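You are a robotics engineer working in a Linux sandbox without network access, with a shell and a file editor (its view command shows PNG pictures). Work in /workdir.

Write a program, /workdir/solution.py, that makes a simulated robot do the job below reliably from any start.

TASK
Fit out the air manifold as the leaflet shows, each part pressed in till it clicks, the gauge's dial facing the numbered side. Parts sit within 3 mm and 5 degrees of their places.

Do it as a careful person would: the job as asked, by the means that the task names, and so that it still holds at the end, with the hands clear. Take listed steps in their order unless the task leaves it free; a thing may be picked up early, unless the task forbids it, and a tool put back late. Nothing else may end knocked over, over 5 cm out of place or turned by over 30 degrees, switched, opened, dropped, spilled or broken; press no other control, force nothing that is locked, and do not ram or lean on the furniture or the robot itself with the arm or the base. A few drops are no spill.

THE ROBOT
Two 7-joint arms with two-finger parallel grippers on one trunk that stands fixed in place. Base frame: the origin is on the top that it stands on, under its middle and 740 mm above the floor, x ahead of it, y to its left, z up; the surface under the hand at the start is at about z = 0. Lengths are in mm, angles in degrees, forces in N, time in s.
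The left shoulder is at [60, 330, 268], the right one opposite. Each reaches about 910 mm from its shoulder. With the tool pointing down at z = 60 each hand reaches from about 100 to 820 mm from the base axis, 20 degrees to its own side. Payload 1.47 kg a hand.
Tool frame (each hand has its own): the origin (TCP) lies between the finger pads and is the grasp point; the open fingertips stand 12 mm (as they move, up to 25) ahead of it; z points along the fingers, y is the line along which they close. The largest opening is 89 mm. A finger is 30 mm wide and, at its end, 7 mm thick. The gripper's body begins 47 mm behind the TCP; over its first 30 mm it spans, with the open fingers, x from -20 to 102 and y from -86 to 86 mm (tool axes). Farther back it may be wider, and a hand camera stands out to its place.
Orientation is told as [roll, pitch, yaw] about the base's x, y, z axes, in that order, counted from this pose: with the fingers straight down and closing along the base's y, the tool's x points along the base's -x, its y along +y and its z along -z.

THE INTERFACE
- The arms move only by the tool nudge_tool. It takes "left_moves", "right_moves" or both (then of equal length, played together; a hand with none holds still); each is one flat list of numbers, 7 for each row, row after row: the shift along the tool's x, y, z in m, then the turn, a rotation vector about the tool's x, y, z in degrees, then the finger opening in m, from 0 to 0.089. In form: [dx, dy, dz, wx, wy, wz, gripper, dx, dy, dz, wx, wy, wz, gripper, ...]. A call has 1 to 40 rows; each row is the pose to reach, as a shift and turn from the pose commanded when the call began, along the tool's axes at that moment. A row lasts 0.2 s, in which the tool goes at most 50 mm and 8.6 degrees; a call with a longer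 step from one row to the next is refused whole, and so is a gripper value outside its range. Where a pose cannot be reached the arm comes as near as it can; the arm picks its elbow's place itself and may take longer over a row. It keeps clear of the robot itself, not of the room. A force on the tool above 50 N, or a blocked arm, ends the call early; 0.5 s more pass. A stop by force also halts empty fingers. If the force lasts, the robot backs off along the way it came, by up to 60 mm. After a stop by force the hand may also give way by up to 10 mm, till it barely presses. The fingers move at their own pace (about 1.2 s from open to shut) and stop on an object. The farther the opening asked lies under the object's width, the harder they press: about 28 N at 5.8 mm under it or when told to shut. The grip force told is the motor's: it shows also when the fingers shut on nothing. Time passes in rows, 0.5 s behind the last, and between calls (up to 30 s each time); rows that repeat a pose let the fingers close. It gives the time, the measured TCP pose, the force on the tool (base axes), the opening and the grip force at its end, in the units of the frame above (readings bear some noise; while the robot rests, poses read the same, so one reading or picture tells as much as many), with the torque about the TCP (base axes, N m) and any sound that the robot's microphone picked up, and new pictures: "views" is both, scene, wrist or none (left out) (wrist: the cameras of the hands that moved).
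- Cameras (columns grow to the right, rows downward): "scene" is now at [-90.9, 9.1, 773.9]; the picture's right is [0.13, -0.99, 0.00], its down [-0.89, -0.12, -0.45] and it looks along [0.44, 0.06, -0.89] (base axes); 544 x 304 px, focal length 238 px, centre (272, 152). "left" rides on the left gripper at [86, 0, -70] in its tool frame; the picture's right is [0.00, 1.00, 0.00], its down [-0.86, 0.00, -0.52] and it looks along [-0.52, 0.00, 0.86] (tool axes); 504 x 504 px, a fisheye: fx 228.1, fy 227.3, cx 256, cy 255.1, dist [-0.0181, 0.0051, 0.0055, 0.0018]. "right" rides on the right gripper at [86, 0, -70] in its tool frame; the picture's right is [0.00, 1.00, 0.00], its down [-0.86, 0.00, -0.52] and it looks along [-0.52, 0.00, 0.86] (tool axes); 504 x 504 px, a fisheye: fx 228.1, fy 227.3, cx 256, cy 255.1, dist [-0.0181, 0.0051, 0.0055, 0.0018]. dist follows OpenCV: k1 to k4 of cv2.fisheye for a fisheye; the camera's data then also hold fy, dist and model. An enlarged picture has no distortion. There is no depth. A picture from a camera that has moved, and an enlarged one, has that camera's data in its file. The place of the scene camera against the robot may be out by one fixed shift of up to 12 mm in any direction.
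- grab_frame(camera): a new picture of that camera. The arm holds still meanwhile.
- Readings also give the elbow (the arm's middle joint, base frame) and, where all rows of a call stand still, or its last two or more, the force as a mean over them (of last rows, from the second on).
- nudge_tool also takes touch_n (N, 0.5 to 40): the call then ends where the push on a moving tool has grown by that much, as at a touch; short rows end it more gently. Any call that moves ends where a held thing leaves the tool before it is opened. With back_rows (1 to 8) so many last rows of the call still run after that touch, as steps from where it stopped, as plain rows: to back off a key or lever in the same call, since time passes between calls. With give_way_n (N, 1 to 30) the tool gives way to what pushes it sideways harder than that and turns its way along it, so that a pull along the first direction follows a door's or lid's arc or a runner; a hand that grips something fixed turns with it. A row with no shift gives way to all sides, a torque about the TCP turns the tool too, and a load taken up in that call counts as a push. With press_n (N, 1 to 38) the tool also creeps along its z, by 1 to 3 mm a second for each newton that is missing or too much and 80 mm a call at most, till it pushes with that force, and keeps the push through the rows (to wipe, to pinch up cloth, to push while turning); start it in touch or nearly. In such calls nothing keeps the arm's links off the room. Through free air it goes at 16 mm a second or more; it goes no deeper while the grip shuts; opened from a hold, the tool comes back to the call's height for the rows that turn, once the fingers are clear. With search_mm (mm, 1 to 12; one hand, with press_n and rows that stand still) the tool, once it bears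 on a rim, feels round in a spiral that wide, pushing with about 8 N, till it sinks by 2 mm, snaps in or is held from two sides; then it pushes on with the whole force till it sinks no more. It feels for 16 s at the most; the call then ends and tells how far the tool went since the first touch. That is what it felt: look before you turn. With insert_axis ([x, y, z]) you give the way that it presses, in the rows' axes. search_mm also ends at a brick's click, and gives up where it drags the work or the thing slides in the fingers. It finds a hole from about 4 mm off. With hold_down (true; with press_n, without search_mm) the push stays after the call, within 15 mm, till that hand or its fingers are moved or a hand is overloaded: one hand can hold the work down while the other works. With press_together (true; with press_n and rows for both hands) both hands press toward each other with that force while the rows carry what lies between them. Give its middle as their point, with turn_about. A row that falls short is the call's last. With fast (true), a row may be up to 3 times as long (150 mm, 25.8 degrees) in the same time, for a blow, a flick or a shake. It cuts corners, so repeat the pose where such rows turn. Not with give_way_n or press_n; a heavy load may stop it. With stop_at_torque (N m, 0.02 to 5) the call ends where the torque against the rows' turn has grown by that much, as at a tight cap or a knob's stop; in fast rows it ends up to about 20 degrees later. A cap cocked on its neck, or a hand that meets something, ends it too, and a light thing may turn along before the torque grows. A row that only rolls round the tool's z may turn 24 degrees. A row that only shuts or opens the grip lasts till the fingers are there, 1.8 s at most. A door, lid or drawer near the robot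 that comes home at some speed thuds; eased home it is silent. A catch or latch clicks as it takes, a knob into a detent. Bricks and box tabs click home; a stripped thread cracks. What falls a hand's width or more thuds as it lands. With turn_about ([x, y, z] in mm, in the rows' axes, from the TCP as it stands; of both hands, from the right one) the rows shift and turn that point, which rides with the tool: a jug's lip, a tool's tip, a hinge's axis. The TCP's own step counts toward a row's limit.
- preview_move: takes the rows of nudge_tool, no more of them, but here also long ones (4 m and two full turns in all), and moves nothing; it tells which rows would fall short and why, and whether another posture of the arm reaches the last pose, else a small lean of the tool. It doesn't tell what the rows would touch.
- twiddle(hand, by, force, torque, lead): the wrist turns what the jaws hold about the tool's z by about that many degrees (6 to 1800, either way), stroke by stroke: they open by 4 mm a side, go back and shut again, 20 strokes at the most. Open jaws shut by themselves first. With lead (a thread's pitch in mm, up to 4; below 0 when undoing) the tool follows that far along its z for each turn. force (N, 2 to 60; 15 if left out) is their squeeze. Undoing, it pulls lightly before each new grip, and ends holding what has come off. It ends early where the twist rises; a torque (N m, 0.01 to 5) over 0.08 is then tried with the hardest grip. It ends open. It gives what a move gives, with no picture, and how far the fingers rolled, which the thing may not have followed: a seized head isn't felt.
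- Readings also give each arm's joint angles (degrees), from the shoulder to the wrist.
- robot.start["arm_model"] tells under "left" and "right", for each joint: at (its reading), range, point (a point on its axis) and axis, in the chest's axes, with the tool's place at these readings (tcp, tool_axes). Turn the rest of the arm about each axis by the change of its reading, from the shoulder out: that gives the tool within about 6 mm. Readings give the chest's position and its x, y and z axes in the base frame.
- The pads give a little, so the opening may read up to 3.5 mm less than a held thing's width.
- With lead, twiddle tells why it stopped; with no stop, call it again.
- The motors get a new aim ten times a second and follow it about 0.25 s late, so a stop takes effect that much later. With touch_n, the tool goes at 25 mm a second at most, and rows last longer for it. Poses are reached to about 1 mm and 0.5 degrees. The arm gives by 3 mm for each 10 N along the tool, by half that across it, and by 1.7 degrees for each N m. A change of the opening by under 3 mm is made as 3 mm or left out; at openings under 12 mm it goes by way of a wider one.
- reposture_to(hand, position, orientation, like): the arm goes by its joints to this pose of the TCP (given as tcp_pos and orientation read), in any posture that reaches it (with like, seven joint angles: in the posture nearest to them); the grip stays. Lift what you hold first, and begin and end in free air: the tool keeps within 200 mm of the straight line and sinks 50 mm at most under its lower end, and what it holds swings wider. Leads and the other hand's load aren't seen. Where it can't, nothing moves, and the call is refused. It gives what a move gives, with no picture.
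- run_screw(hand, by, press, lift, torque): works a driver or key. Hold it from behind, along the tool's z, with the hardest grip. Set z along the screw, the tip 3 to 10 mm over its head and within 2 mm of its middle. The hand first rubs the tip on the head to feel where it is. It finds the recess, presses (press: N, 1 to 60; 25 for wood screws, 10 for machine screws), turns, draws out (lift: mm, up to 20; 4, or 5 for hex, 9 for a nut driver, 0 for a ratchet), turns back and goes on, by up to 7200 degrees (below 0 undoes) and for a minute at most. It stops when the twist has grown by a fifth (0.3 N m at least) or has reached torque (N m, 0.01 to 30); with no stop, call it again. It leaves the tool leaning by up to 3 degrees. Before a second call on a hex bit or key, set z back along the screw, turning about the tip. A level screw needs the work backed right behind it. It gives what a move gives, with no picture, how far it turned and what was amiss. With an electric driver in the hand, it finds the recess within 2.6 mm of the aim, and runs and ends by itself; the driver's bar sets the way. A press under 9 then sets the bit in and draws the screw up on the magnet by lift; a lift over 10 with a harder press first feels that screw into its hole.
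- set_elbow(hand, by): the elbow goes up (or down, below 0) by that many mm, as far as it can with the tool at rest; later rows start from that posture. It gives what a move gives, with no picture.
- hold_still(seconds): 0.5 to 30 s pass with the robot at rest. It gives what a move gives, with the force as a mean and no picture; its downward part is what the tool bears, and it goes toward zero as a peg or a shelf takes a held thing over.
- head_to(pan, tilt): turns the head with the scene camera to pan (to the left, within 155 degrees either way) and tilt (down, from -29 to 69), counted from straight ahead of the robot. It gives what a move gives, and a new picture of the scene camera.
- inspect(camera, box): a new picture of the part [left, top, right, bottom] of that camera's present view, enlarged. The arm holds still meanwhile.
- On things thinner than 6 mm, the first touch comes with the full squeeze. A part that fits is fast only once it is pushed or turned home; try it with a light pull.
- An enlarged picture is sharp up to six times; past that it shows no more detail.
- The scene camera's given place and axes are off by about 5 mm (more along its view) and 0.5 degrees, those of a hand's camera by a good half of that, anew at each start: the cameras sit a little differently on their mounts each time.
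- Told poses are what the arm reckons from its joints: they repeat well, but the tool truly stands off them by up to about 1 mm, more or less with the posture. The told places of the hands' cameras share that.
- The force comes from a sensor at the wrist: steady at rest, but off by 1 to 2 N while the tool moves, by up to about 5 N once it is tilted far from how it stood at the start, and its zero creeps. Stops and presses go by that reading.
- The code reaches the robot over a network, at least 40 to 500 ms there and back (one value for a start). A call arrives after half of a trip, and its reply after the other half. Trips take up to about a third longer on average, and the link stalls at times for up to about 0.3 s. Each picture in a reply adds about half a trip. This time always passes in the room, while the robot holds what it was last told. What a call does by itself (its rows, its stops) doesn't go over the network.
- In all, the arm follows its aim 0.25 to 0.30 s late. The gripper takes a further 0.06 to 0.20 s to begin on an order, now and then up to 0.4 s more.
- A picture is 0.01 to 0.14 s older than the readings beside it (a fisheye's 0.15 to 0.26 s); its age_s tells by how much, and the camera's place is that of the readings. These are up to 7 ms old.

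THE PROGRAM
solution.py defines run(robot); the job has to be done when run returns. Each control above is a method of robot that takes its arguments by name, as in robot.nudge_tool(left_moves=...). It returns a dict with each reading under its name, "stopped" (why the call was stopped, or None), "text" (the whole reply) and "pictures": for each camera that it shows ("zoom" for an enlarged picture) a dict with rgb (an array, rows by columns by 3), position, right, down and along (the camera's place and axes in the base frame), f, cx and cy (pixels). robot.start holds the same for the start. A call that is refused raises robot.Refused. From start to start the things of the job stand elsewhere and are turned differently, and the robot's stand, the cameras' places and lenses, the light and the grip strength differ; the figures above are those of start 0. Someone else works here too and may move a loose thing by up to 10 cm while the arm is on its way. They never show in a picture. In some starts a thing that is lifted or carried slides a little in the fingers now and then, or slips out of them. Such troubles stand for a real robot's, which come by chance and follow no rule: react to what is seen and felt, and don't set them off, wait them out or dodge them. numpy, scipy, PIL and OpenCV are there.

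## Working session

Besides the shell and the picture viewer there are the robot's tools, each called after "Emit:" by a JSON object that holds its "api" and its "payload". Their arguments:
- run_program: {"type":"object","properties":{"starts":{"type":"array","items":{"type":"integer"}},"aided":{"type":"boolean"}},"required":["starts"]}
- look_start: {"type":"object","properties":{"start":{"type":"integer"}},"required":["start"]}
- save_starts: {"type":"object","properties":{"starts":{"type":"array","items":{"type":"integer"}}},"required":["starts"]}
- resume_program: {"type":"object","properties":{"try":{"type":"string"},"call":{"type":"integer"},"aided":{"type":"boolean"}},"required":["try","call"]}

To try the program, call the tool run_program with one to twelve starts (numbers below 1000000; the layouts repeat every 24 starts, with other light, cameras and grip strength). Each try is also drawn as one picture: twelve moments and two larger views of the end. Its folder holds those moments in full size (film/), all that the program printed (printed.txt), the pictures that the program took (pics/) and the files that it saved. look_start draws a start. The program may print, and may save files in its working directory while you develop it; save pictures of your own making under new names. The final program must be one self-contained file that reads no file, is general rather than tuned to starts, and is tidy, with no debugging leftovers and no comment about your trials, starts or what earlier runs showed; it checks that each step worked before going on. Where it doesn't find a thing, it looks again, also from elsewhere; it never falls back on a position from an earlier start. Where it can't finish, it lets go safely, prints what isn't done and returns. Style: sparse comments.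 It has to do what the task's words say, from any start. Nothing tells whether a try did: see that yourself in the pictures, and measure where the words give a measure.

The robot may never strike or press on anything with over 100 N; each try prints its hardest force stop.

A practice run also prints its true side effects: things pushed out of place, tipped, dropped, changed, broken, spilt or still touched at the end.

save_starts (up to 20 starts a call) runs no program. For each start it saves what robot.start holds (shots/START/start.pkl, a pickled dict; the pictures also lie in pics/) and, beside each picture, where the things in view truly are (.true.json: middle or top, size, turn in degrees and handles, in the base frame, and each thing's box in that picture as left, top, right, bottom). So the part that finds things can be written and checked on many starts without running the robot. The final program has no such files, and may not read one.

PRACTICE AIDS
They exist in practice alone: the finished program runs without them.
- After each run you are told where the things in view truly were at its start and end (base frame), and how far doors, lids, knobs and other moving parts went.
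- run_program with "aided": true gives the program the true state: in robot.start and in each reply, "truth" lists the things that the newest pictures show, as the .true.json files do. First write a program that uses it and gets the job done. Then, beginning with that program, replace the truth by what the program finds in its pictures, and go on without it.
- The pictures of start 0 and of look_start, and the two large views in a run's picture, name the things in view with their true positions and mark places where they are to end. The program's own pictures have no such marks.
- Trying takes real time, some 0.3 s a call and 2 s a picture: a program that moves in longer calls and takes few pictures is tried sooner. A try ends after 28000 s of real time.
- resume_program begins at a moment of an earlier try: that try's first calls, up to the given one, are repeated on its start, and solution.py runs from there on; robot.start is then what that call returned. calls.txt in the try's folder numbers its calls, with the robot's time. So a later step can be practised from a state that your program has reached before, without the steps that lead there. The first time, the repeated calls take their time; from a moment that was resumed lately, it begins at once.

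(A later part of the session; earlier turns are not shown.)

```bash
cd /workdir && sed -n 621,1130p solution.py
```

```text
                      for paint, (mean, spread, least) in HUES.items()}
            glare = ramp(reduced(self.rgb[..., :2].max(2).astype(np.float32)), 235, 250) * (u < 0.2)
            paints[BRASS] = np.maximum(paints[BRASS] * ramp(saturation, 1.0, 0.7), 0.8 * glare)
            grey = ramp(saturation, 0.25, 0.12)
            span = int(13 / (shrink * self.grain(point)))
            disc = cv2.getStructuringElement(cv2.MORPH_ELLIPSE, (2 * span + 1, 2 * span + 1))
            streak = cv2.morphologyEx(blur(np.clip(-v, 0, 0.08), 1.0), cv2.MORPH_TOPHAT, disc)
            brighter = ramp(cv2.dilate(light, np.ones((span // 4 * 2 + 1,) * 2)) - blur(light, span + 1), -0.05, 0.12)
            paints[STEEL] = grey * ramp(streak, 0.012, 0.035) * brighter
            paints[BLACK], paints[PAPER] = grey * ramp(light, 0, -0.3), grey * ramp(light, -0.3, 0)
            usable = reduced(self.usable)
            self._maps[shrink] = (shrink, np.dstack([edges * usable[..., None], usable]),
                                  {paint: (fit * usable).astype(np.float32) for paint, fit in paints.items()})
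        return self._maps[shrink]

    def sharp_edges(self):
        """The pixels on edges that are too sharp to be shadows."""
        fine = blur(self.shade, 0.8)
        slope = np.sqrt((cv2.Sobel(fine, -1, 1, 0) ** 2 + cv2.Sobel(fine, -1, 0, 1) ** 2).mean(2)) / 8
        crest = slope - blur(slope, 4) > max(0.008, 2.2 * np.median(slope))
        _, labels, stats, _ = cv2.connectedComponentsWithStats((crest & (self.usable > 0)).astype("u1"))
        return (stats[:, cv2.CC_STAT_AREA] > 12)[labels] & (labels > 0)

    def normals(self, points, along):
        return unit(self.project(points + 0.05 * along) - self.project(points))[:, ::-1] * (1, -1)

    def scores(self, bodies, T, offsets, step, count=90):
        """How well the shape fits at each offset from the pose, for offsets that lie `step` mm apart."""
        shrink, edge_map, paint_maps = self.maps(T[:3, 3] + offsets.mean(0), step)
        edges, along, spots, paints = features(bodies, T, self.eye - offsets.mean(0))
        moved = (offsets @ self.T[:3, :3]).astype(np.float32)

        def read(image, points):
            p = ((points - self.eye) @ self.T[:3, :3]).astype(np.float32)[:, None] + moved
            scale = np.float32(self.f / shrink) / np.maximum(p[..., 2], 1)
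            x, y = (p[..., k] * scale + np.float32((self.centre[k] + 0.5) / shrink - 0.5) for k in (0, 1))
            return cv2.remap(image, x, y, cv2.INTER_LINEAR, borderMode=cv2.BORDER_CONSTANT)

        few = np.linspace(0, len(edges) - 1, min(count, len(edges))).astype(int)
        nx, ny = self.normals(edges[few] + offsets.mean(0), along[few]).T.astype(np.float32)
        found = read(edge_map, edges[few])
        seen = np.maximum(found[..., 2].mean(0), 0.6)
        edge = ((nx * nx - ny * ny) @ found[..., 0] + (2 * nx * ny) @ found[..., 1]) / len(few) / seen
        around = heading(np.arange(0, 360, 20)) @ self.T[:3, :3].T
        beyond = edges[(edges @ around.T).argmax(0)] + 5 * around
        colour = 1.0
        for paint in set(paints):
            points = spots[paints == paint]
            fit = read(paint_maps[paint], points[::len(points) // 20 + 1]).mean(0) / seen
            if paint not in (BLACK, PAPER):
                fit = fit * (1 - read(paint_maps[paint], beyond).mean(0))
            colour = colour * (0.05 + 0.95 * np.minimum(fit, 1)) ** (len(points) / len(spots))
        return (0.7 * edge + 0.3) * colour

    def nearest_edges(self, points, along, reach):
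        """Looks across each expected edge for a step in the picture: its pixel, the way across, and a weight."""
        pixels, across = self.project(points), self.normals(points, along)
        offsets = np.linspace(-1, 1, 41) * (2 * reach + 2)
        lines = pixels[:, None] + across[:, None] * offsets[:, None]
        forward, aside = 0.7 * across[:, None], across[:, None, ::-1] * (1, -1)
        step = norm(np.mean([sample(self.shade, lines + s * aside + forward)
                             - sample(self.shade, lines + s * aside - forward) for s in (-1.5, 0, 1.5)], 0))
        before, here, after = step[:, :-2], step[:, 1:-1], step[:, 2:]
        merit = ((here > before) & (here >= after)) * here ** 2 / (here ** 2 + 0.003)
        merit = merit * np.exp(-0.5 * (offsets[1:-1] / reach) ** 2)
        best = (np.arange(len(points)), merit.argmax(1))
        between = 0.5 * (before - after)[best] / np.minimum(before + after - 2 * here, -1e-6)[best]
        found = offsets[1:-1][best[1]] + np.clip(between, -1, 1) * (offsets[1] - offsets[0])
        return pixels + across * found[:, None], across, merit[best]


def nudged(T, change, centre):
    """Shifts a pose by change[:3] and turns it by change[3:] about the centre."""
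    R = turn(change[3:])
    return pose(centre + change[:3] + R @ (T[:3, 3] - centre), R @ T[:3, :3])


def refine(views, bodies, T, freedom, reach=1.2, centre=EZ * 15):
    """Pulls a shape's edges onto the pictures' edges. `freedom` has a row for each way that it may move:
    a shift and turn that would be no surprise. Returns the pose and the share of its edges that were found."""
    start, centre, amounts = T, apply(T, centre), np.zeros(len(freedom))
    for window in np.geomspace(reach, 0.15, 8):
        matches = []
        for view in views:
            edges, along, _, _ = features(bodies, T, view.eye)
            seen = view.sees(edges)
            if seen.sum() > np.clip(0.15 * len(seen), 8, 40):
                width = max(window / view.grain(centre), 0.8)
                pixels, across, merit = view.nearest_edges(edges[seen], along[seen], width)
                matches.append((view, apply(inverse(T), edges[seen]), pixels, across * (merit / width)[:, None], merit))
        if not matches:
            return T, 0.0

        def misses(a):
            P = nudged(start, a @ freedom, centre)
            return np.concatenate([((v.project(apply(P, p)) - u) * n).sum(1) for v, p, u, n, _ in matches])

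        base = misses(amounts)
        J = np.column_stack([(misses(amounts + 0.01 * e) - base) / 0.01 for e in np.eye(len(amounts))])
        amounts = amounts - np.linalg.solve(J.T @ J + np.eye(len(amounts)), J.T @ base + amounts)
        T = nudged(start, amounts @ freedom, centre)
    return T, float(np.concatenate([m[-1] for m in matches]).mean())


def grid(half_x, half_y, step):
    x, y = (np.arange(-(h // step), h // step + 1) * step for h in (half_x, half_y))
    return np.stack(np.meshgrid(x, y, [0.0]), -1).reshape(-1, 3)


def search(view, bodies, poses, offsets, step, count=1):
    """The best few placings of a shape, as (score, pose), that lie apart from each other."""
    scores = np.array([np.concatenate([view.scores(bodies, T, some, step) for some in
                                       np.array_split(offsets, len(offsets) // 20000 + 1)]) for T in poses])
    best = []
    for _ in range(count):
        i, k = np.unravel_index(scores.argmax(), scores.shape)
        best.append((float(scores[i, k]), shifted(poses[i], offsets[k])))
        alike = [np.trace(T[:3, :3].T @ poses[i][:3, :3]) > 2.9 for T in poses]
        scores[np.ix_(alike, norm(offsets - offsets[k]) < 1.6 * step)] = -1
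    return best


# ---------------------------------------------------------------- finding things

BOARDS, BOARD = ((95, 65), (95, 65), (26, 90)), 16.0  # the half sizes of the kit boards, and their height
RESTING, FALLEN, LEANING = range(3)  # which poses a search tries


def headings(kind, rest, step):
    """The rest pose turned all ways that look different."""
    alike = abs(rest[2, 2]) > 0.99 and kind is not GAUGE
    return [pose(R=turn(EZ * yaw)) @ rest for yaw in ([0] if alike else np.arange(0, 360, step))]


def promising(view, paint, area, step, tile=50):
    """Tiles of the places on the table that show both the paint and sharp edges."""
    shrink, edges, paints = view.maps(area.mean(0), step)
    pixels = (view.project(area + 10 * EZ)[:, None] + 0.5) / shrink - 0.5
    spread = max(4, 6 / (shrink * view.grain(area.mean(0))))
    colour, busy = (np.concatenate([sample(image, some)[:, 0] for some in np.array_split(pixels, 8) if len(some)])
                    for image in (blur(paints[paint], spread), blur(norm(edges[..., :2]), spread)))
    area = area[(colour > (0.45 if paint == STEEL else 0.12)) & (busy > 0.2)]
    tiles = np.round(area[:, :2] / tile) @ (1, 1000)
    return [area[tiles == t] for t in np.unique(tiles) if (tiles == t).sum() * step ** 2 > 30]


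def fit(views, kind, poses, freedom):
    """Refines each pose and returns the best as a part."""
    fits = [refine(views, kind.bodies, T, np.diag(freedom), centre=kind.middle) for T in poses]
    return Part(kind, *max(fits, key=lambda f: f[1]))


def close_fit(views, kind, poses, freedom):
    """Like `fit`, but a doubtful result is tried again, tipped in all directions."""
    part = fit(views, kind, poses, freedom)
    if part.score > 0.75:
        return part
    top = part.middle() + EZ * 0.8 * (part.middle()[2] - part.lowest())
    poses = [nudged(part.T, np.r_[0, 0, 0, 13 * heading(towards)], top) for towards in range(0, 360, 45)]
    tipped = fit(views, kind, poses, (2, 2, 1, 6, 6, 4))
    return tipped if tipped.score > max(part.score + 0.1, 0.5) else part


def leanings(kind):
    """The ways in which a part may lean on something."""
    poses = [lying(tilt, 0, kind.length / 2, roll) for tilt in range(20, 161, 20)
             for roll in ((-120, -90, -60, 60, 90, 120) if kind is GAUGE else (0,))]
    return [shifted(T, -EZ * apply(T, kind.skin)[:, 2].min()) for T in poses]


def spot(view, kind, area, floor, step, effort):
    """Whatever looks like this kind of part within an area, standing at the height `floor` or on a board."""
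    rests = leanings(kind) if effort == LEANING else kind.rests + kind.upsets * (effort == FALLEN)
    freedom = (3, 3, 3, 6, 6, 6) if effort == LEANING else (3, 3, 1, 3, 3, 6)
    mark = kind.skin[np.abs(kind.skin[:, 2] - (12 if kind is GAUGE else 0.7 * kind.length)) < 5].mean(0)
    parts = []
    for tile in promising(view, kind.paint, area, step):
        for rest in rests:
            poses = [shifted(T, -apply(T, mark) * (1, 1, 0)) for T in headings(kind, rest, 6 * step)]
            high = apply(rest, mark)[2]
            levels = (floor, BOARD) if effort == FALLEN and high < 20 else (floor,)
            offsets = np.vstack([view.on_level(view.project(tile + 10 * EZ), high + z) - high * EZ for z in levels])
            found = [(score, T) for score, T in search(view, kind.bodies, poses, offsets, step, 6) if score > 0.2]
            while found:
                score, first = found[0]
                middle = apply(first, kind.middle)
                same = [norm(apply(T, kind.middle) - middle) < 12 for _, T in found]
                tries = [T for (_, T), s in zip(found, same) if s][:3]
                if kind is HOSE_TAIL:
                    tries += [nudged(T, np.r_[0, 0, 0, 0, 0, 180], middle) for T in tries]
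                part = fit([view], kind, tries, freedom)
                if 1.5 < angle(part.T[:3, 2], EZ) < 10 and part.score > 0.3:
                    part = max(part, fit([view], kind, [straightened(part, 10)], freedom), key=lambda p: p.score)
                part.T = shifted(part.T, unit(view.eye - middle) * max(0, -part.lowest()))
                part.score *= np.sqrt(score) * (0.93 if effort == LEANING else 1)
                part.resting = any(rest is T for T in kind.rests) and first[2, 3] < rest[2, 3] + floor + 1
                parts.append(part)
                found = [f for f, s in zip(found, same) if not s]
    kept, taken = [], np.zeros(view.usable.shape, np.float32)
    for part in sorted(parts, key=lambda p: -p.score):
        skin = apply(part.T, kind.skin)
        if sample(taken, view.project(skin)[None]).mean() < 0.3:
            kept.append(part)
            taken[view.outline(skin)] = 1
    return kept


def held_pose(view, part, width, offsets, settle, rise, up):
    """The pose of a held part, which may have slid or turned between the pads; all is told in the tool frame.
    `settle` puts a supposed pose at its height, and `rise` is the doubt about that height."""
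    kind, before, grip = part.kind, part.T, EZ * (tip_depth(width) - 6)
    step, held = norm(offsets[1] - offsets[0]), apply(inverse(before), grip)
    firm, loose = np.diag([1, 1, rise, 0.3, 0.3, 1]), np.diag([1, 1, rise, 1.5, 3.6, 1])
    poses = [settle(nudged(before, np.r_[0, 0, 0, tilt * EY], grip)) for tilt in range(-32, 33, 4)]
    slides = np.arange(-8, 8.1, step)[:, None] * up * (1, 0, 1)
    tries = [(T, firm) for _, T in search(view, kind.bodies, [settle(before)], offsets, step, 4)]
    tries += [(settle(T), firm) for T in (before, search(view, kind.bodies, [before], slides, step)[0][1])]
    tries += [(T, loose) for _, T in search(view, kind.bodies, poses, offsets, step, 5)]
    fits = [refine([view], kind.bodies, T, freedom, centre=held) for T, freedom in tries]
    heights = [apply(inverse(T), features(kind.bodies, T, view.eye).edges)[:, 2] for T, _ in fits]
    shown = np.array([1 + np.sum(z < (34 if kind is GAUGE else 99)) for z in heights])  # a dial tells no tilt
    merits = (np.array([score for _, score in fits]) - 0.2) * shown / shown.max()
    for i, (T, _) in enumerate(fits):
        shift = apply(T, held) - grip
        merits[i] -= 0.004 * norm(shift) + min(0.018 * norm(np.cross(shift, up)), 0.1)
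        merits[i] -= min(0.012 * angle(T[:3, 2], before[:3, 2]), 0.05)
    T, score = fits[merits.argmax()]
    return T if score > 0.36 else settle(before)


def distinct(parts):
    """Of the parts that were seen at the same place, only the best fitting."""
    kept = []
    for part in sorted(parts, key=lambda p: -p.score):
        if all(min(box.distance(part.middle()) for box in k.kind.boxes(k.T)) > 2 for k in kept):
            kept.append(part)
    return kept


def straightened(part, within=4.0):
    """The pose of a part, set exactly upright if it stands nearly so."""
    axis = part.T[:3, 2] * np.sign(part.T[2, 2])
    if angle(axis, EZ) > within:
        return part.T
    top = apply(part.T, EZ * part.kind.length * (part.T[2, 2] > 0) * 0.8)
    return nudged(part.T, np.r_[0, 0, 0, turn_vector(swing(axis, EZ))], top)


def flat(T):
    return pose(T[:3, 3] * (1, 1, 0), turn(EZ * yaw_of(T[:3, 0])))


def block_places(view):
    """Rough poses of the block in a distant view, the likeliest first."""
    area = grid(240, 640, 5) + (330, 0, 0)
    found = []
    for tile in promising(view, RED, area, 5, 200):
        offsets = view.on_level(view.project(tile + 10 * EZ), BLOCK_TOP) - BLOCK_TOP * EZ
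        found += search(view, BLOCK, [pose(R=turn(EZ * yaw)) for yaw in range(0, 180, 4)], offsets, 5)
    return sorted(found, key=lambda f: -f[0])


def fit_block(view, near, half, bodies=BLOCK):
    """The block's pose and score in a close view, searched around a rough pose."""
    poses = [near @ pose(R=turn(EZ * yaw)) for yaw in np.arange(-(half // 5), half // 5 + 1) * 1.5]
    T = search(view, bodies, poses, grid(half, half, 2), 2)[0][1]
    fits = [refine([view], bodies, T @ pose(R=turn(EZ * flip)), np.diag([3, 3, 4, 0.5, 0.5, 2]), 3, EZ * BLOCK_TOP)
            for flip in (0, 180)]
    return max(fits, key=lambda f: f[1])


def calibrate(sightings):
    """How each camera truly sits on its gripper, and where the block is, from (hand, tool pose, view, block pose)."""
    marks = np.array([(x, y, BLOCK_TOP) for x in (-80, 0, 80) for y in (-15, 15)], float)
    names = sorted({name for name, *_ in sightings})
    first = flat(sightings[0][3])

    def unpack(x):
        corrections = {name: nudged(np.eye(4), c, CAMERA[:3, 3]) for name, c in zip(names, x[3:].reshape(-1, 6))}
        return corrections, nudged(first, np.r_[x[:2], 0, 0, 0, x[2]], first[:3, 3])

    def misses(x):
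        corrections, block = unpack(x)
        apart = [(view.project(apply(tool @ inverse(corrections[name]) @ inverse(tool) @ block, marks))
                  - view.project(apply(seen, marks))).ravel() * view.grain(block[:3, 3]) / 0.3
                 for name, tool, view, seen in sightings]
        return np.concatenate(apart + [(x[3:].reshape(-1, 6) / (3, 3, 3, 0.4, 0.4, 0.4)).ravel()])

    return unpack(least_squares(misses, np.zeros(3 + 6 * len(names)), loss="soft_l1", f_scale=3).x)


def stereo(a, b, size=560, f=230.0):
    """The points in space that two views, a short way apart, agree on."""
    along = unit(b.eye - a.eye)
    facing = axes(a.T[:3, 2] - along * (a.T[:3, 2] @ along), along)
    rays = np.dstack([*(np.mgrid[:size, :size][::-1] - size / 2) / f, np.ones((size, size))]) @ facing.T
    images, usable = [], []
    for view in (a, b):
        pixels = view.project(view.eye + 100 * rays)
        grey = sample(view.shade.mean(2), pixels)
        images.append(np.clip((blur(grey, 0.8) - blur(grey, 4)) * 400, -128, 127))
        usable.append(cv2.erode(sample(view.usable, pixels), np.ones((15, 15))) > 0.9)
    matcher = cv2.StereoSGBM_create(20, 64, 7, 200, 800, 1, 0, 25, 30, 1)
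    shift = matcher.compute(*(np.pad(image + 128, ((0, 0), (84, 0))).astype("u1") for image in images))[:, 84:] / 16
    columns = np.clip(np.arange(size) - shift, 0, size - 1).round().astype(int)
    own, twin = images[0], np.take_along_axis(images[1], columns, 1)
    good = (shift > 20) & usable[0] & np.take_along_axis(usable[1], columns, 1)
    good &= blur(np.abs(cv2.Sobel(own, -1, 1, 0)), 1.5) > 64
    good &= blur(own * twin, 3) > 0.85 * np.sqrt(blur(own * own, 3) * blur(twin * twin, 3))
    return a.eye + rays[good] * (f * norm(b.eye - a.eye) / shift[good])[:, None]


def standing_cards(points):
    """A box for each broad, tall thing among the points, reaching down to the table and back behind its face."""
    points = points[(points[:, 2] > 55) & (points[:, 0] > 380) & (np.abs(points[:, :2]) < 1200).all(1)]
    cells = tuple((points[:, :2] // 10 + 120).astype(int).T)
    count = np.zeros((241, 241), np.float32)
    np.add.at(count, cells, 1)
    labels = cv2.connectedComponents(cv2.dilate((count > 5).astype("u1"), np.ones((3, 3))))[1]
    boxes = []
    for label in range(1, labels.max() + 1):
        own = face = points[labels[cells] == label]
        if (count[labels == label] > 5).sum() < 30:
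            continue
        for _ in range(5):
            middle, normal = face.mean(0), np.linalg.eigh(np.cov(face.T))[1][:, 0]
            off = np.abs((own - middle) @ normal)
            face = own[off < max(3 * np.median(off), 5)]
        normal = normal * np.sign(normal[2] - normal[0])
        T = pose(middle, axes(normal, np.cross(EZ, normal)))
        left, right = np.percentile(apply(inverse(T), face)[:, 0], (0.2, 99.8))
        foot = -middle[2] / max(T[2, 1], 0.3)
        boxes.append(slab(T @ pose(((left + right) / 2, foot + 140, 0)), (right - left) / 2 + 4, 165, -150, 3))
    return boxes


# ---------------------------------------------------------------- what is known of the room

def unmeasured_cards(y):
    """Boxes for any leaflets that may stand at the back of the table, within 2 m of this y."""
    return [slab(pose((1000, y, 0)), 520, 2000, 0, 160), slab(pose((1000, y, 0)), 470, 2000, 0, 280)]


class Room:
    CORNER = np.array([-150.0, -800.0, 0.0])

    def __init__(self):
        self.trunk, self.keep_out, self.walls, self.boards, self.fitted, self.loose = [], [], [], [], [], []
        self.cards = unmeasured_cards(0)
        self.block = self.middle = None
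        self.first_views, self.first_parts, self.missed = [], [], []
        self.barred = []  # the tool poses that the controller would not go to
        self.clutter = np.ones((900, 2000), bool)  # the table in 1 mm cells: not known to be bare

    def port(self, number, height):
        """The pose of a part in a port; a gauge so placed faces the numbered side."""
        return self.block @ pose((PORTS[number - 1], 0, height), turn(EZ * 180))

    def block_bodies(self):
        bodies = list(BLOCK)
        for kind, number in self.fitted:
            for body in kind.bodies:
                bodies.append(copy.copy(body))
                bodies[-1].T = inverse(self.block) @ self.port(number, kind.seat) @ body.T
        return bodies

    def fixtures(self):
        boxes = self.trunk + self.cards + self.walls + [slab(pose((1210, 0, 0)), 500, 2000, 0, 2000)]
        if self.block is not None:
            boxes += [slab(self.block, 102, 22.5, 0, BLOCK_TOP), slab(self.block, 102, 36, 0, 5),
                      slab(self.block @ pose((-104, 0, 0)), 5, 9, 0, 28)]
        return boxes + [box for kind, number in self.fitted for box in kind.boxes(self.port(number, kind.seat))]

    def things(self, but=None):
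        parts = [part for part in self.loose if part is not but and part.score > 0.45]
        return self.fixtures() + self.keep_out + [box for part in parts for box in part.kind.boxes(part.T)]

    def boxes(self):
        """What a travelling arm stays out of: the known things, and a layer for all the others."""
        if self.middle is None:
            return self.fixtures() + [slab(pose(), 2000, 2000, -200, 115)]
        beside = [slab(pose((0, self.middle + side * 1430, 0)), 2000, 1000, 0, 115) for side in (1, -1)]
        return self.things() + beside + [slab(pose(), 2000, 2000, -200, 55)]

    def find(self, view, kind, middle, half, step, effort):
        """The parts of one kind that a view shows around a point of the table."""
        area = grid(half, half, step) + middle * (1, 1, 0)
        ground = np.c_[area + 3 * EZ, np.zeros(len(area))][:, None]
        free = (box_gap(ground, self.fixtures(), 5.0) > 1) & (area[:, 0] > -60) & view.sees(area + 9 * EZ)
        aboard = box_gap(ground, self.boards) < -3
        parts = [part for some, floor in ((free & ~aboard, 0.0), (free & aboard, kind.socket)) if some.any()
                 for part in spot(view, kind, area[some], floor, step, effort)]
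        for part in parts:
            if box_gap(part.spheres()[None], self.fixtures() + (self.boards if part.T[2, 2] < 0.75 else []))[0] < -4:
                part.score *= 0.75
        return [part for part in parts if part.resting or not self.foreign(part)]

    def note_kit(self):
        """Notes where the job's own parts lie at first: the best fitting of each colour, as many as it needs."""
        paints = [kind.paint for kind, _ in STEPS]
        for part in sorted(self.loose, key=lambda p: -p.score):
            if part.score > part.kind.sure and part.kind.paint in paints:
                paints.remove(part.kind.paint)
                self.first_parts.append(part.middle())

    def foreign(self, part):
        """Whether something of this colour, and no part of the job, lay there from the start, or may have."""
        place = part.middle()
        if any(norm((place - p)[:2]) < 25 for p in self.first_parts):
            return False
        spots = apply(part.T, part.kind.skin)
        views = [view for view in self.first_views if view.sees(spots).all()]
        for view in views:
            shrink, _, paints = view.maps(place, 2.0)
            if sample(paints[part.kind.paint], (view.project(spots)[None] + 0.5) / shrink - 0.5).mean() > 0.15:
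                return True
        return not views and part.score < part.kind.sure + 0.12

    def misses(self, part):
        """How often a close look has failed to find such a part at its place."""
        return sum(p.kind is part.kind and norm((p.middle() - part.middle())[:2]) < 25 for p in self.missed)

    def note_clutter(self, view, middle, half, but=None):
        edges = view.sharp_edges()
        if but:
            for _, low, high in but.kind.solids:
                skin = but.kind.skin[(but.kind.skin[:, 2] > low - 0.5) & (but.kind.skin[:, 2] < high + 0.5)]
                widened = apply(but.T, skin)[:, None] + 2.5 * heading(np.arange(0, 360, 45))
                edges[view.outline(widened.reshape(-1, 3))] = 0
        cells = np.round(grid(half, half, 1) + middle * (1, 1, 0) - self.CORNER)
        cells = cells[((cells[:, :2] >= 0) & (cells[:, :2] < self.clutter.shape)).all(1)]
        cells = cells[view.sees(cells + self.CORNER + 9 * EZ)]
        column, row = view.project(cells + self.CORNER + 9 * EZ).round().astype(int).T
        width = max(1, int(round(0.8 / view.grain(middle))))
        edges = cv2.dilate(edges.astype("u1"), np.ones((width, width)))
        self.clutter[tuple(cells[:, :2].astype(int).T)] = edges[row, column]

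    def note_boards(self):
        """Finds the kit boards, which are darker than the table in all the first views."""
        cells = np.dstack([*np.indices(self.clutter.shape), np.full(self.clutter.shape, BOARD)]) + self.CORNER
        dark = (slab(self.block, 108, 30, 0, BLOCK_TOP).distance(cells) > 0).astype(np.float32)
        for view in self.first_views:
            pixels, light = view.project(cells), view.shade[..., 1]
            shade = sample(ramp(light - np.percentile(light[view.usable > 0], 65), -0.1, -0.5), pixels)
            dark = np.where(sample(view.usable, pixels) > 0.9, np.minimum(dark, shade), dark)
        around = grid(110, 110, 1).reshape(221, 221, 3).transpose(1, 0, 2)
        turns = [turn(EZ * yaw) for yaw in range(-3, 4)]
        for half in BOARDS:
            outside = [slab(pose(R=R), *half, -50, 50, 3).distance(around) for R in turns]
            rims = [[np.abs(side * d - 2.5) < 2 for side in (-1, 1)] for d in outside]
            contrast = np.array([cv2.filter2D(dark, -1, inner / inner.sum() - outer / outer.sum())
                                 for inner, outer in rims])
            best, x, y = np.unravel_index(contrast.argmax(), contrast.shape)
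            if contrast.max() > 0.42:
                self.boards.append(slab(pose(self.CORNER + (x, y, 0), turns[best]), *half, -50, BOARD, 3))
                dark[self.boards[-1].distance(cells - BOARD * EZ) < 0] = 0

    def follow_boards(self, view):
        """Corrects the boards' places by those of their edges that a near view shows."""
        for i, board in enumerate(self.boards):
            top = [Plate(*board.half[:2], BOARD, BLACK, spacing=2.0)]
            T, score = refine([view], top, flat(board.T), np.diag([2, 2, 0, 0, 0, 0.3]), 3, BOARD * EZ)
            if score > 0.5:
                self.boards[i] = slab(T, *board.half[:2], -50, BOARD, 3)

    def mark_clutter(self, place, half):
        x, y = np.round(place - self.CORNER)[:2].astype(int)
        self.clutter[max(0, x - half):x + half, max(0, y - half):y + half] = True

    def elbow_room(self, points):
        """How far each point is, seen from above, from anything that lies on the table."""
        free = cv2.distanceTransform((~self.clutter).astype("u1"), cv2.DIST_L2, 5)
        cells = np.clip(np.round(points - self.CORNER)[..., :2], 0, np.subtract(free.shape, 1)).astype(int)
        boards = [np.maximum(board.distance(points * (1, 1, 0)), 0) for board in self.boards]
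        return np.min(boards + [free[cells[..., 0], cells[..., 1]]], 0)


# ---------------------------------------------------------------- grasps

# `use` is "head" for a hold that can insert the part, "stem" for one that can hand it over, else "move".
Grasp = namedtuple("Grasp", "T width opening use cost")


def centred(kind, T, width):
    """A part's pose in the tool frame once the pads have closed on it."""
    axis = T[:3, 2]
    if abs(axis[1]) > 0.8:
        return shifted(T, -apply(T, kind.middle)[1] * EY)
    held = np.array([0, 0, tip_depth(width) - 6])
    pivot = T[:3, 3] + axis * np.clip((held - T[:3, 3]) @ axis, 0, kind.length)
    R = swing(axis, axis * (1, 0, 1))
    if kind is GAUGE and abs(T[1, 1]) > 0.8:
        R = swing(R @ T[:3, 1], EY * np.sign(T[1, 1])) @ R
    elif kind is GAUGE and width > 30:
        pivot, R = apply(T @ DIAL, 10 * EZ), np.eye(3)
    return pose(pivot * (1, 0, 1) + R @ (T[:3, 3] - pivot), R @ T[:3, :3])


def grasp_at(tip, R, width, use, cost, floor=2.0):
    """Grasps with the middle of the fingertips at `tip`, raised to keep their corners off the table."""
    grasps = []
    for gap, extra in ((5.0, 0.0), (2.5, 1.5)):
        sag = PAD * abs(R[2, 0]) + (width / 2 + gap + 7) * abs(R[2, 1])
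        raised = tip + EZ * max(0.0, floor + sag - tip[2])
        grasps.append(Grasp(pose(raised - tip_depth(width) * R[:, 2], R), width, width + 2 * gap, use, cost + extra))
    return grasps


def end_grasps(part):
    """Holds along the axis of a part that stands on one of its ends."""
```

```bash
cd /workdir && sed -n 1131,1600p solution.py
```

```text
    kind, T = part.kind, part.T
    upright = T[2, 2] > 0
    depth, width = (kind.hold, kind.width) if upright else (min(kind.neck - 2, 15), 2 * kind.solids[0][0])
    down = -T[:3, 2] * np.sign(T[2, 2])
    rolls = (0, 180) if kind is GAUGE else range(0, 360, 15)
    grasps = []
    for roll in rolls:
        R = axes(down, T[:3, :3] @ heading(roll))
        for aside, tilt, higher in ((0, 0, 0), (4, 0, 0), (-4, 0, 0), (9, 0, 0), (-9, 0, 0), (0, 0, 3.5),
                                    (0, 15, 0), (0, -15, 0), (0, 30, 0), (0, -30, 0), (3, 43, 0), (5, 52, 0)):
            use = ("head" if upright else "stem") if abs(aside) < 5 and not tilt and angle(down, -EZ) < 8 else "move"
            tip = apply(T, EZ * depth) + aside * R[:, 0] - higher * down
            grasps += grasp_at(tip, R @ turn(EY * tilt), width, use, abs(aside) / 2 + abs(tilt) / 6 + 2 * higher)
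    return grasps


def side_grasps(part):
    """Holds from above on a part that lies on its side."""
    kind, T = part.kind, part.T
    (stem, _, neck), (head, _, length) = kind.solids[0], kind.solids[-1]
    thickest = max(r for r, _, _ in kind.solids)
    reach = min(neck - 4, kind.hold - 4)
    holds = [(reach - PAD, 0, 2 * stem, "stem", 0), (reach - PAD - 5, 0, 2 * stem, "stem", 3)]
    if kind is GAUGE and abs(T[2, 1]) > 0.7:
        holds += [(54.5, yaw, 39.2, "move", 0) for yaw in range(-45, 46, 15)]
    elif kind is GAUGE:
        holds += [(54.5, 0, kind.width, "move", 0)]
    else:
        holds += [(length / 2, 0, 2 * thickest, "move", 0), (length + 3, 0, 2 * head, "move", 2)]
        holds += [(length / 2, 90, length, "move", 3)]
    grasps = []
    for height, yaw, width, use, cost in holds:
        middle = apply(T, EZ * height)
        for flip in (0, 180):
            level = axes(-EZ, heading(yaw_of(T[:3, 2]) + yaw + flip))
            for tilt, lean, aside in ((0, 0, 0), (12, 0, 0), (-12, 0, 0), (0, 14, 0), (0, -14, 0), (0, 0, 9),
                                      (0, 0, -9), (30, 0, 0), (-30, 0, 0), (43, 0, 0), (52, 0, 0), (30, 14, 0),
                                      (30, -14, 0)):
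                R = level @ turn(EY * tilt) @ turn(EX * lean)
                towards_camera = T[:3, 2] @ R[:, 0] > 0 > T[:3, 2] @ R[:, 2] + 0.05
                if (not aside or yaw == 90 or width > 30) and (use == "move" or abs(tilt) < 20 and not towards_camera):
                    deep = apply(T, EZ * np.clip(height, 0, length))[2] - middle[2] - (2.5 if width > 30 else 6.5)
                    tip = middle - deep * R[:, 2] + aside * R[:, 0]
                    grasps += grasp_at(tip, R, width, use, cost + abs(tilt) / 4 + abs(lean) / 3 + abs(aside) / 4)
    return grasps


def tight_grasps(part):
    """Holds with only an edge or a corner of the pads, for a part that is hemmed in."""
    kind, T = part.kind, part.T
    heights = np.arange(0.5, kind.length)
    radii = np.array([next(r for r, _, high in kind.solids if h < high) for h in heights])
    axis, standing = apply(T, heights[:, None] * EZ), abs(T[2, 2]) > 0.75
    low = 2 + max(part.lowest(), axis[:, 2].max() - 13 if standing else 0)
    grasps = []
    for yaw in range(0, 360, 20 if standing else 90):
        level = axes(-EZ, heading(yaw_of(T[:3, 2]) + yaw))
        for tilt in (-22, -11, 0, 11, 22, 33, 43, 52):
            R = level @ turn(EY * tilt)
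            centre = part.middle() * (1, 1, 0) + (low + PAD * abs(R[2, 0])) * EZ
            for aside in range(-36, 37, 2):
                tip = centre + aside * level[:, 0]
                x, _, z = ((axis - tip) @ R).T
                inside = np.minimum(PAD - np.abs(x), -z)
                if yaw % 180 and not standing:
                    width, spare, cost = kind.length, (inside + radii)[[0, -1]].min() - 5, 7
                else:
                    radius = radii[inside > min(-4, inside.max() - 1)].max()
                    width, spare, cost = 2 * radius, inside[radii == radius].max() - 1.5, 6
                if spare > 0:
                    cost += abs(tilt) / 4 + abs(aside) / 8 + 1.5 * max(0, 4 - spare)
                    grasps += grasp_at(tip, R, width, "move", cost)
    return grasps


def free_grasps(grasps, part, room, seen):
    """The grasps that keep clear of the room, with what they risk added to their cost."""
    if not grasps:
        return []
    poses = np.array([g.T for g in grasps])
    fingers = np.array([apply(g.T, finger_spheres(g.opening)[:, :3]) for g in grasps])
    fingers = np.dstack([fingers, np.broadcast_to(finger_spheres(0)[:, 3], fingers.shape[:2])])
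    things = room.things(part)
    finger_gap = box_gap(fingers, things, 4.0)
    palm_gap = np.minimum(box_gap(carried(poses, PALM), things + [slab(pose(), 2000, 2000, -200, 24)], 25.0),
                          box_gap(carried(poses @ pose((0, 0, -40)), PALM), things, 25.0))
    risk = np.maximum(0, 1 - finger_gap / 4) * 8 + np.maximum(0, 1 - palm_gap / 25) ** 2 * 12
    risk += np.minimum(3.5 - box_gap(fingers, room.boards, 3.5), 7) * 3.5
    if seen:
        between = [(x, y) for x in np.linspace(-14, 14, 11) for y in np.linspace(-0.5, 0.5, 11)]
        swept = np.array([apply(g.T, [(x, y * g.opening, tip_depth(g.opening)) for x, y in between]) for g in grasps])
        swept = np.concatenate([fingers, np.dstack([swept, np.zeros(swept.shape[:2])])], 1)
        above = np.maximum(0, swept[..., 2] - BOARD)
        room_left = np.hypot(room.elbow_room(swept[..., :3]), 2 * above) - swept[..., 3]
        risk += np.clip(1 - room_left.min(1) / 5, 0, 2) * 6 + np.minimum((room_left < 1).sum(1), 40) * 1.5
    for T in part.spoiled + room.barred:
        unlike = (norm(poses[:, :3, 3] - T[:3, 3]) / 5) ** 2 + (1 - np.abs(poses[:, :3, 1] @ T[:3, 1])) * 25
        risk += 25 * np.exp(-unlike)
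    return [g._replace(cost=g.cost + r) for g, r, a, b in zip(grasps, risk, finger_gap, palm_gap) if a > 0 and b > 5]


# ---------------------------------------------------------------- moving one hand

class Hand:
    """One arm with its gripper and camera, kept clear of the room and of its partner."""

    def __init__(self, robot, name, room):
        self.robot, self.name, self.room = robot, name, room
        self.arm = Arm(robot.start["arm_model"][name], pose(robot.start["chest position"]))
        self.side = np.sign(self.arm.shoulder[1])
        self.partner = self.load = self.rests = None
        self.clicked = False
        self.correction, self.tint = np.eye(4), None
        self.lens = robot.start["pictures"][name]
        self.random = np.random.default_rng(1)
        self._read(robot.start)
        self.aim, self.opening = self.T, min(self.width, 89.0)
        self.refuge = self.T  # the free pose from which the present straight moves began
        spheres = np.concatenate(self.body(), 1)[0]
        self.span = (self.side * spheres[:, 1] + spheres[:, 3]).max() + 35

    def _read(self, reply):
        turned = Rotation.from_euler("xyz", reply[self.name + "_orientation"], degrees=True).as_matrix()
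        self.T = pose(reply[self.name + "_tcp_pos"], turned @ DOWN)
        self.q = np.array(reply[self.name + "_joint angles"], float)
        self.width = reply[self.name + "_grip_width"]
        self.force = np.array(reply[self.name + "_force"], float)

    def call(self, control, **arguments):
        try:
            reply = getattr(self.robot, control)(**arguments)
        except self.robot.Refused as refusal:
            raise Refusal(f"{control} was refused: {refusal}") from None
        for hand in (self, self.partner):
            if hand.name + "_orientation" in reply:
                hand._read(reply)
        self.clicked |= any(line.startswith("heard") and ("snap" in line or "click" in line)
                            for line in reply["text"].splitlines())
        for hand in (self, self.partner):
            if hand.load and hand.width < hand.opening + 1.5:
                part, hand.load, self.aim = hand.load, None, self.T
                raise Lost(f"the {part.kind.name} slipped out of the {hand.name} hand", apply(hand.T, part.middle()))
        return reply

    # Clearances

    def tool_spheres(self, opening=None, stride=1):
        spheres = [PALM, finger_spheres(self.width if opening is None else opening)[::-stride]]
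        return np.vstack(spheres + ([self.load.spheres()] if self.load else []))

    def body(self, q=None):
        """The spheres of the links and of the tool in a posture, by default the present one."""
        links = self.arm.link_spheres(self.arm.frames((self.q if q is None else q)[None]))
        return np.concatenate(links, 1), carried((self.T if q is None else self.arm.fk(q))[None], self.tool_spheres())

    def arm_gap(self, Q, partner_q=None):
        """The least gap around the links, less what the controller keeps free; the tool's own is judged elsewhere."""
        frames = self.arm.frames(Q)
        links = self.arm.link_spheres(frames)
        tool = carried(frames[:, 6] @ self.arm.tool, self.tool_spheres(stride=4))
        outer = np.concatenate(links[2:], 1)
        partner_links, partner_tool = self.partner.body(partner_q)
        robot = [sphere_gap(np.concatenate(links[:4], 1), tool),
                 sphere_gap(np.concatenate(links[:2], 1), np.concatenate(links[4:], 1)),
                 sphere_gap(outer, np.concatenate([partner_links, partner_tool[:, :len(PALM)]], 1)),
                 sphere_gap(tool, partner_links)]
        room = np.minimum(box_gap(outer, self.room.boxes(), 60.0), box_gap(links[1], self.room.walls, 60.0))
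        return np.minimum(room, np.min(robot, 0) - 16)

    def tool_gap(self, T):
        tool = carried(T, self.tool_spheres())
        return np.minimum(box_gap(tool, self.room.boxes()), sphere_gap(tool, self.partner.body()[1]))

    def _slack(self, Q):
        return np.minimum(self.arm_gap(Q), self.tool_gap(self.arm.frames(Q)[:, 6] @ self.arm.tool)) - 18

    # Planning

    def postures(self, ways, costs, partner_q=None, seeds=6):
        """Ranks postures from which the tool can follow one of the ways, each a few poses in a row."""
        if not len(ways):
            return []
        ways = np.asarray(ways)
        starts = np.concatenate([self.arm.seeds(ways[:, 0], seeds), np.tile(self.q, (len(ways), 1, 1))], 1)
        index = np.repeat(np.arange(len(ways)), seeds + 1)
        begin = Q = starts.reshape(-1, 7)
        worst = np.zeros(len(Q))
        for step in range(ways.shape[1]):
            after, good = self.arm.ik(ways[index, step], Q)
            if step == 0:
                begin = after
            else:
                good &= np.abs(after - Q).max(1) < 40
            Q, begin, index, worst = after[good], begin[good], index[good], worst[good]
            if not len(Q):
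                return []
            worst = np.maximum(worst, self._strain(Q, partner_q))
        total = np.asarray(costs)[index] + worst + np.abs(begin - self.q).max(1) / 60
        return [Plan(total[i], index[i], begin[i]) for i in np.argsort(total) if np.isfinite(total[i])]

    def prospect(self, ways, costs):
        """The cost of the best way once the partner has gone to rest."""
        plans = self.postures(ways, costs, self.partner.rests[0])
        return plans[0].cost if plans else np.inf

    def _strain(self, Q, partner_q):
        gap = self.arm_gap(Q, partner_q)
        spare = np.minimum(Q - self.arm.low, self.arm.high - Q)
        spare[:, 3] = np.minimum(spare[:, 3] + 8, Q[:, 3] - 20)
        strain = (np.maximum(0, 1 - spare / 30) ** 2).sum(1) * 12 + np.clip(1 - Q[:, 5] / 25, 0, 1.2) * 4
        strain += np.maximum(0, -55 - Q[:, 1]) / 4 + np.maximum(0, np.abs(Q[:, 2]) - 60) / 15
        return np.where(gap > 10, strain + np.maximum(0, 1 - gap / 50) ** 2 * 14, np.inf)

    def choose_rests(self):
        """Searches for postures that keep the arm back and aside from where its partner works."""
        usual = np.array([70, -20, -100, 110, -15, 100, 0])
        inward, Q = unit([1, -self.side, 0]), usual[None]
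        for spread in (35, 20, 10):
            Q = Q[self.random.integers(len(Q), size=600)] + self.random.normal(0, spread, (600, 7))
            Q = np.clip(Q, self.arm.low + 20, self.arm.high - 20)
            frames = self.arm.frames(Q)
            T = frames[:, 6] @ self.arm.tool
            spheres = np.concatenate(self.arm.link_spheres(frames)[1:] + [carried(T, self.tool_spheres(stride=8))], 1)
            reach = ((spheres[..., :3] - self.arm.shoulder) @ inward + spheres[..., 3]).max(1)
            gap = np.minimum(box_gap(spheres[:, 8:], self.room.boxes()), self.arm_gap(Q))
            costs = reach / 12 + norm(Q - usual) / 12 + np.maximum(0, 30 - gap)
            costs += np.maximum(0, np.abs(T[:, 2, 3] - 430) - 70) / 5 + np.maximum(0, -200 - spheres[..., 0].min(1)) / 5
            costs += np.maximum(0, np.abs(spheres[..., 1]).max(1) - 640) / 10
            Q = Q[np.argsort(costs)[:6]]
        self.rests = Q

    def _route(self, goal):
        """Lazy search for a chain of straight joint moves through postures drawn around the direct one."""
        nodes = np.array([self.q, goal])
        ends = np.minimum(self._slack(nodes) - 2, 0)

        def free(a, b):
            Q = np.linspace(nodes[a], nodes[b], int(np.abs(nodes[b] - nodes[a]).max() / 1.5) + 3)
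            near = np.abs(Q[:, None] - nodes[:2]).max(-1) < 15
            need = (near * ends).min(1)
            return all((self._slack(Q[s]) >= need[s]).all() for s in (slice(2, None, 8), slice(None)))

        for spread in (0, 12, 25, 45, 70):
            if spread:
                share = self.random.choice([0, 0, 0.3, 0.5, 0.7, 1, 1], (200, 1))
                drawn = self.q + share * (goal - self.q) + self.random.normal(0, spread, (200, 7))
                drawn = np.clip(drawn, self.arm.low + 12, self.arm.high - 12)
                nodes = np.vstack([nodes[:2], nodes[2::3], drawn[self._slack(drawn) > 8]])
            apart = norm((nodes[:, None] - nodes) * (1, 1, 0.8, 0.8, 0.5, 0.5, 0.3)) + 10
            queue, came_from, tests = [(0.0, 0.0, 0, 0)], {}, 0
            while queue and tests < 350 and 1 not in came_from:
                _, length, node, before = heapq.heappop(queue)
                if node in came_from:
                    continue
                tests += 1
                if node == 0 or free(before, node):
                    came_from[node] = before
                    for n in range(len(nodes)):
                        if n not in came_from:
                            further = length + apart[node, n]
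                            heapq.heappush(queue, (further + 1.5 * apart[n, 1], further, n, node))
            if 1 in came_from:
                path = [1]
                while came_from[path[-1]]:
                    path.append(came_from[path[-1]])
                return nodes[path[::-1]]
        raise Trouble("no free way for the arm")

    # Moves

    def travel(self, goal):
        for corner in self._route(goal):
            path = self.arm.frames(np.linspace(self.q, corner, 9))[:, 6] @ self.arm.tool
            legs = max((np.abs(corner - self.q) / (60, 45, 70, 55, 80, 70, 180)).max(),
                       norm(np.diff(path[:, :3, 3], axis=0)).sum() / 350)
            for q in np.linspace(self.q, corner, int(legs) + 2)[1:]:
                self._leg(q, 2)

    def _leg(self, q, splits):
        before = self.q
        try:
            blocked = self._reposture(q)
        except Refusal:
            if not splits:
                raise
            self._leg((self.q + q) / 2, splits - 1)
            return self._leg(q, 0)
        if blocked:
            self._reposture(before)
        if blocked or np.abs(self.q - q).max() > 30:
            raise Trouble("the arm did not get where it was sent")

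    def _reposture(self, q):
        T = self.arm.fk(q)
        angles = Rotation.from_matrix(T[:3, :3] @ DOWN).as_euler("xyz", degrees=True)
        self.refuge = None
        reply = self.call("reposture_to", hand=self.name, position=T[:3, 3].tolist(), orientation=angles.tolist(),
                          like=q.tolist())
        self._arrive(T, reply)
        self.refuge = self.aim
        return reply["stopped"]

    def go(self, ways, costs):
        """Travels to the first pose of the best way that the arm can follow; returns that way's index."""
        failed, plans = [], self.postures(ways, costs)
        for plan in plans:
            fresh = all(np.abs(plan.q - f.q).max() > 15 for f in failed) and [f.way for f in failed].count(plan.way) < 2
            if fresh and len(failed) < 6 and plan.cost < plans[0].cost + 12:
                with excused():
                    self.travel(plan.q)
                    if len(ways[plan.way]) == 1 or self._can_follow(ways[plan.way][1:]):
                        return plan.way
                failed.append(plan)
        raise Trouble(f"the {self.name} hand cannot get there")

    def _row(self, T):
        change = inverse(self.aim) @ T
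        return np.r_[change[:3, 3] / 1000, turn_vector(change[:3, :3])]

    def _can_follow(self, poses):
        rows = [float(v) for T in poses for v in (*self._row(T), self.opening / 1000)]
        text = self.call("preview_move", **{self.name + "_moves": rows})["text"]
        if "robot's body" in text:
            self.room.barred.append(poses[-1])
        return "fall short" not in text

    def _arrive(self, T, reply):
        self.aim = T if not reply["stopped"] and norm(T[:3, 3] - self.T[:3, 3]) < 2 else self.T

    def move(self, T, step=25.0, rest=1, **options):
        """One straight move of the tool; returns the reply."""
        row = self._row(T)
        count = int(max(1, np.ceil(norm(row[:3]) * 1000 / step), np.ceil(norm(row[3:]) / 6)))
        rows = [float(v) for i in range(1, count + rest + 1) for v in (*row * min(i / count, 1), self.opening / 1000)]
        reply = self.call("nudge_tool", **{self.name + "_moves": rows}, **options)
        self._arrive(T, reply)
        return reply

    def slide(self, T):
        """A straight move that has to arrive."""
        for _ in range(2):
            stopped = self.move(T)["stopped"]
            if not stopped and norm(self.T[:3, 3] - T[:3, 3]) < 2.5:
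                return
            if stopped or norm(self.force) > 8:
                break
        raise Trouble(f"the {self.name} hand was held up")

    def withdraw(self, T=None):
        """Slides straight to a free pose, by default the one that the hand came from; else up, or backwards."""
        T = self.refuge if T is None else T
        if T is None or norm(T[:3, 3] - self.T[:3, 3]) < 3:
            return
        self.refuge = T
        for goal in (T, shifted(self.T, EZ * max(T[2, 3] - self.T[2, 3], 20)), self.T @ pose((0, 0, -60))):
            if not self.move(goal)["stopped"] and norm(self.T[:3, 3] - goal[:3, 3]) < 12:
                self.refuge = self.aim
                return
        self.refuge = None
        raise Trouble(f"the {self.name} hand was held up")

    def feel(self, T, force, step=4.0):
        """Moves slowly towards the pose till it touches something; returns how far it stopped short."""
        way = unit(T[:3, 3] - self.T[:3, 3])
        self.move(T, step=step, touch_n=force)
        self.aim = self.T
        return float((T[:3, 3] - self.T[:3, 3]) @ way)

    def _bear_down(self, **options):
        self.call("nudge_tool", **{self.name + "_moves": [0, 0, 0, 0, 0, 0, self.opening / 1000] * 6},
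                  insert_axis=(-self.T[2, :3]).tolist(), **options)
        self.aim = self.T

    def seek(self, force, width):
        """Feels round for the hole under the held part, then pushes the part in."""
        self._bear_down(press_n=force, search_mm=width)

    def press(self, force):
        """Pushes straight down, giving way sideways, and eases off again. Returns the height that it sank to."""
        self._bear_down(press_n=force, give_way_n=3)
        lowest = self.T
        self.move(shifted(lowest, EZ * YIELD * max(self.force[2], 0)), step=4.0, give_way_n=2)
        self.aim = self.T
        return lowest[2, 3]

    def grip(self, opening):
        opening = float(np.clip(opening, 0, 89))
        rows = 2 + int(abs(opening - self.width) / 20)
        self.opening = opening
        self.move(self.aim, rest=rows)

    def take(self, kind, T, width):
        """Closes on a part that lies at this pose between the fingers."""
        self.grip(width - 7)
        if not width - 3.8 < self.width < 1.1 * width + 1.3:
            raise Trouble(f"the {kind.name} is not between the fingers")
        self.load = Part(kind, centred(kind, inverse(self.T) @ T, self.width))

    def let_go(self, gap=3.5):
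        self.load = None
        self.grip(self.width + 1 + 2 * gap)

    def park(self):
        for q in self.rests:
            if np.abs(self.rests - self.q).max(1).min() > 15:
                with excused():
                    self.travel(q)
        if np.abs(self.rests - self.q).max(1).min() > 15:
            raise Trouble(f"the {self.name} arm cannot get out of the way")

    # Pictures

    def look(self, middle, half, frame=np.eye(4)):
        """An enlarged picture that takes in `half` mm on all sides of a place, its camera told in a given frame."""
        middle = apply(inverse(self.T @ CAMERA), middle)
        p = middle + half * heading(np.arange(0, 360, 45)) @ axes(middle, EX).T
        centre = (self.lens["cx"], self.lens["cy"])
        pixels = unit(p[:, :2]) * np.radians(angle(p, EZ))[:, None] * self.lens["f"] + centre
        size = len(self.lens["rgb"])
        half = np.clip(np.ptp(pixels, axis=0).max() / 2, size / 12, size / 2)
        middle = np.clip((pixels.min(0) + pixels.max(0)) / 2, half, size - half)
        reply = self.call("inspect", camera=self.name, box=[int(round(v)) for v in (*middle - half, *middle + half)])
        return View(reply["pictures"]["zoom"], inverse(frame) @ self.T @ self.correction @ inverse(self.T), self.tint)

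    def mask(self, view):
        """Marks what the robot itself hides in a view."""
        for hand in (self, self.partner):
            links, tool = hand.body()
            view.hide(links[0])
            if hand is not self:
                view.hide(tool[0] + (0, 0, 0, 6))
        for finger in np.split(finger_spheres(self.width), 2):
            corners = finger[:, None, :3] + (finger[:, None, 3:] + 2) * np.vstack([np.eye(3), -np.eye(3)])
            view.usable[view.outline(apply(self.T, corners.reshape(-1, 3)))] = 0
        view.usable[view.outline(apply(self.T, [(x, y, -45) for x in (-30, 26) for y in (-60, 60)]))] = 0
        return view


# ---------------------------------------------------------------- the job

def lifted(hand, T, opening=None):
    """The pose from which the hand comes straight to this one: from above, or at a slant beside the robot's body."""
    room, rises = hand.room, np.arange(0, 140, 7.0)[:, None]
    spheres = carried(T[None], hand.tool_spheres(opening, 2))
    body = room.trunk + room.keep_out
    away = unit(min((T[:3, 3] * (1, 1, 0) - (*foot[:2], 0) for foot in (np.zeros(2), hand.arm.shoulder,
                                                                         hand.partner.arm.shoulder)), key=norm))
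    closing = unit(T[:3, 1] * (1, 1, 0))
    away -= 0.75 * closing * (away @ closing)
    for slant in (0, 0.25, 0.5, 0.8, 1.1):
        path = spheres + np.c_[rises * (EZ + slant * away), 0 * rises][:, None]
        gaps = box_gap(path, body)
        if (gaps > np.minimum(gaps[0] - 1 + rises[:, 0] / 3, 14)).all():
            break
    free = box_gap(path[3:], [box for box in room.boxes() if box not in body]) > 18
    return shifted(T, path[3 + free.argmax() if free.any() else -1, 0, :3] - spheres[0, 0, :3])


def viewpoints(room, point, distance, leans, tilts=(15, 0, 31)):
    """Tool poses, with costs, that put the camera at this distance from a point, above it or leaning aside."""
    poses, costs = [], []
    for lean, towards in [(lean, towards) for lean in leans for towards in range(0, 360, 60 if lean else 360)]:
        aside = turn(heading(towards) * lean)
        eye = point + distance * aside[:, 2]
        if box_gap(chain(10, 25, eye, point + 30 * EZ)[None], room.trunk)[0] > 0:
            for yaw in range(0, 360, 60 if lean else 30):
                for tilt in tilts[:1] if lean else tilts:
                    R = aside @ tool_down(yaw, tilt)
                    poses.append(pose(eye - R @ CAMERA[:3, 3], R))
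                    costs.append(lean / 3 + abs(tilt - tilts[0]) / 12)
```

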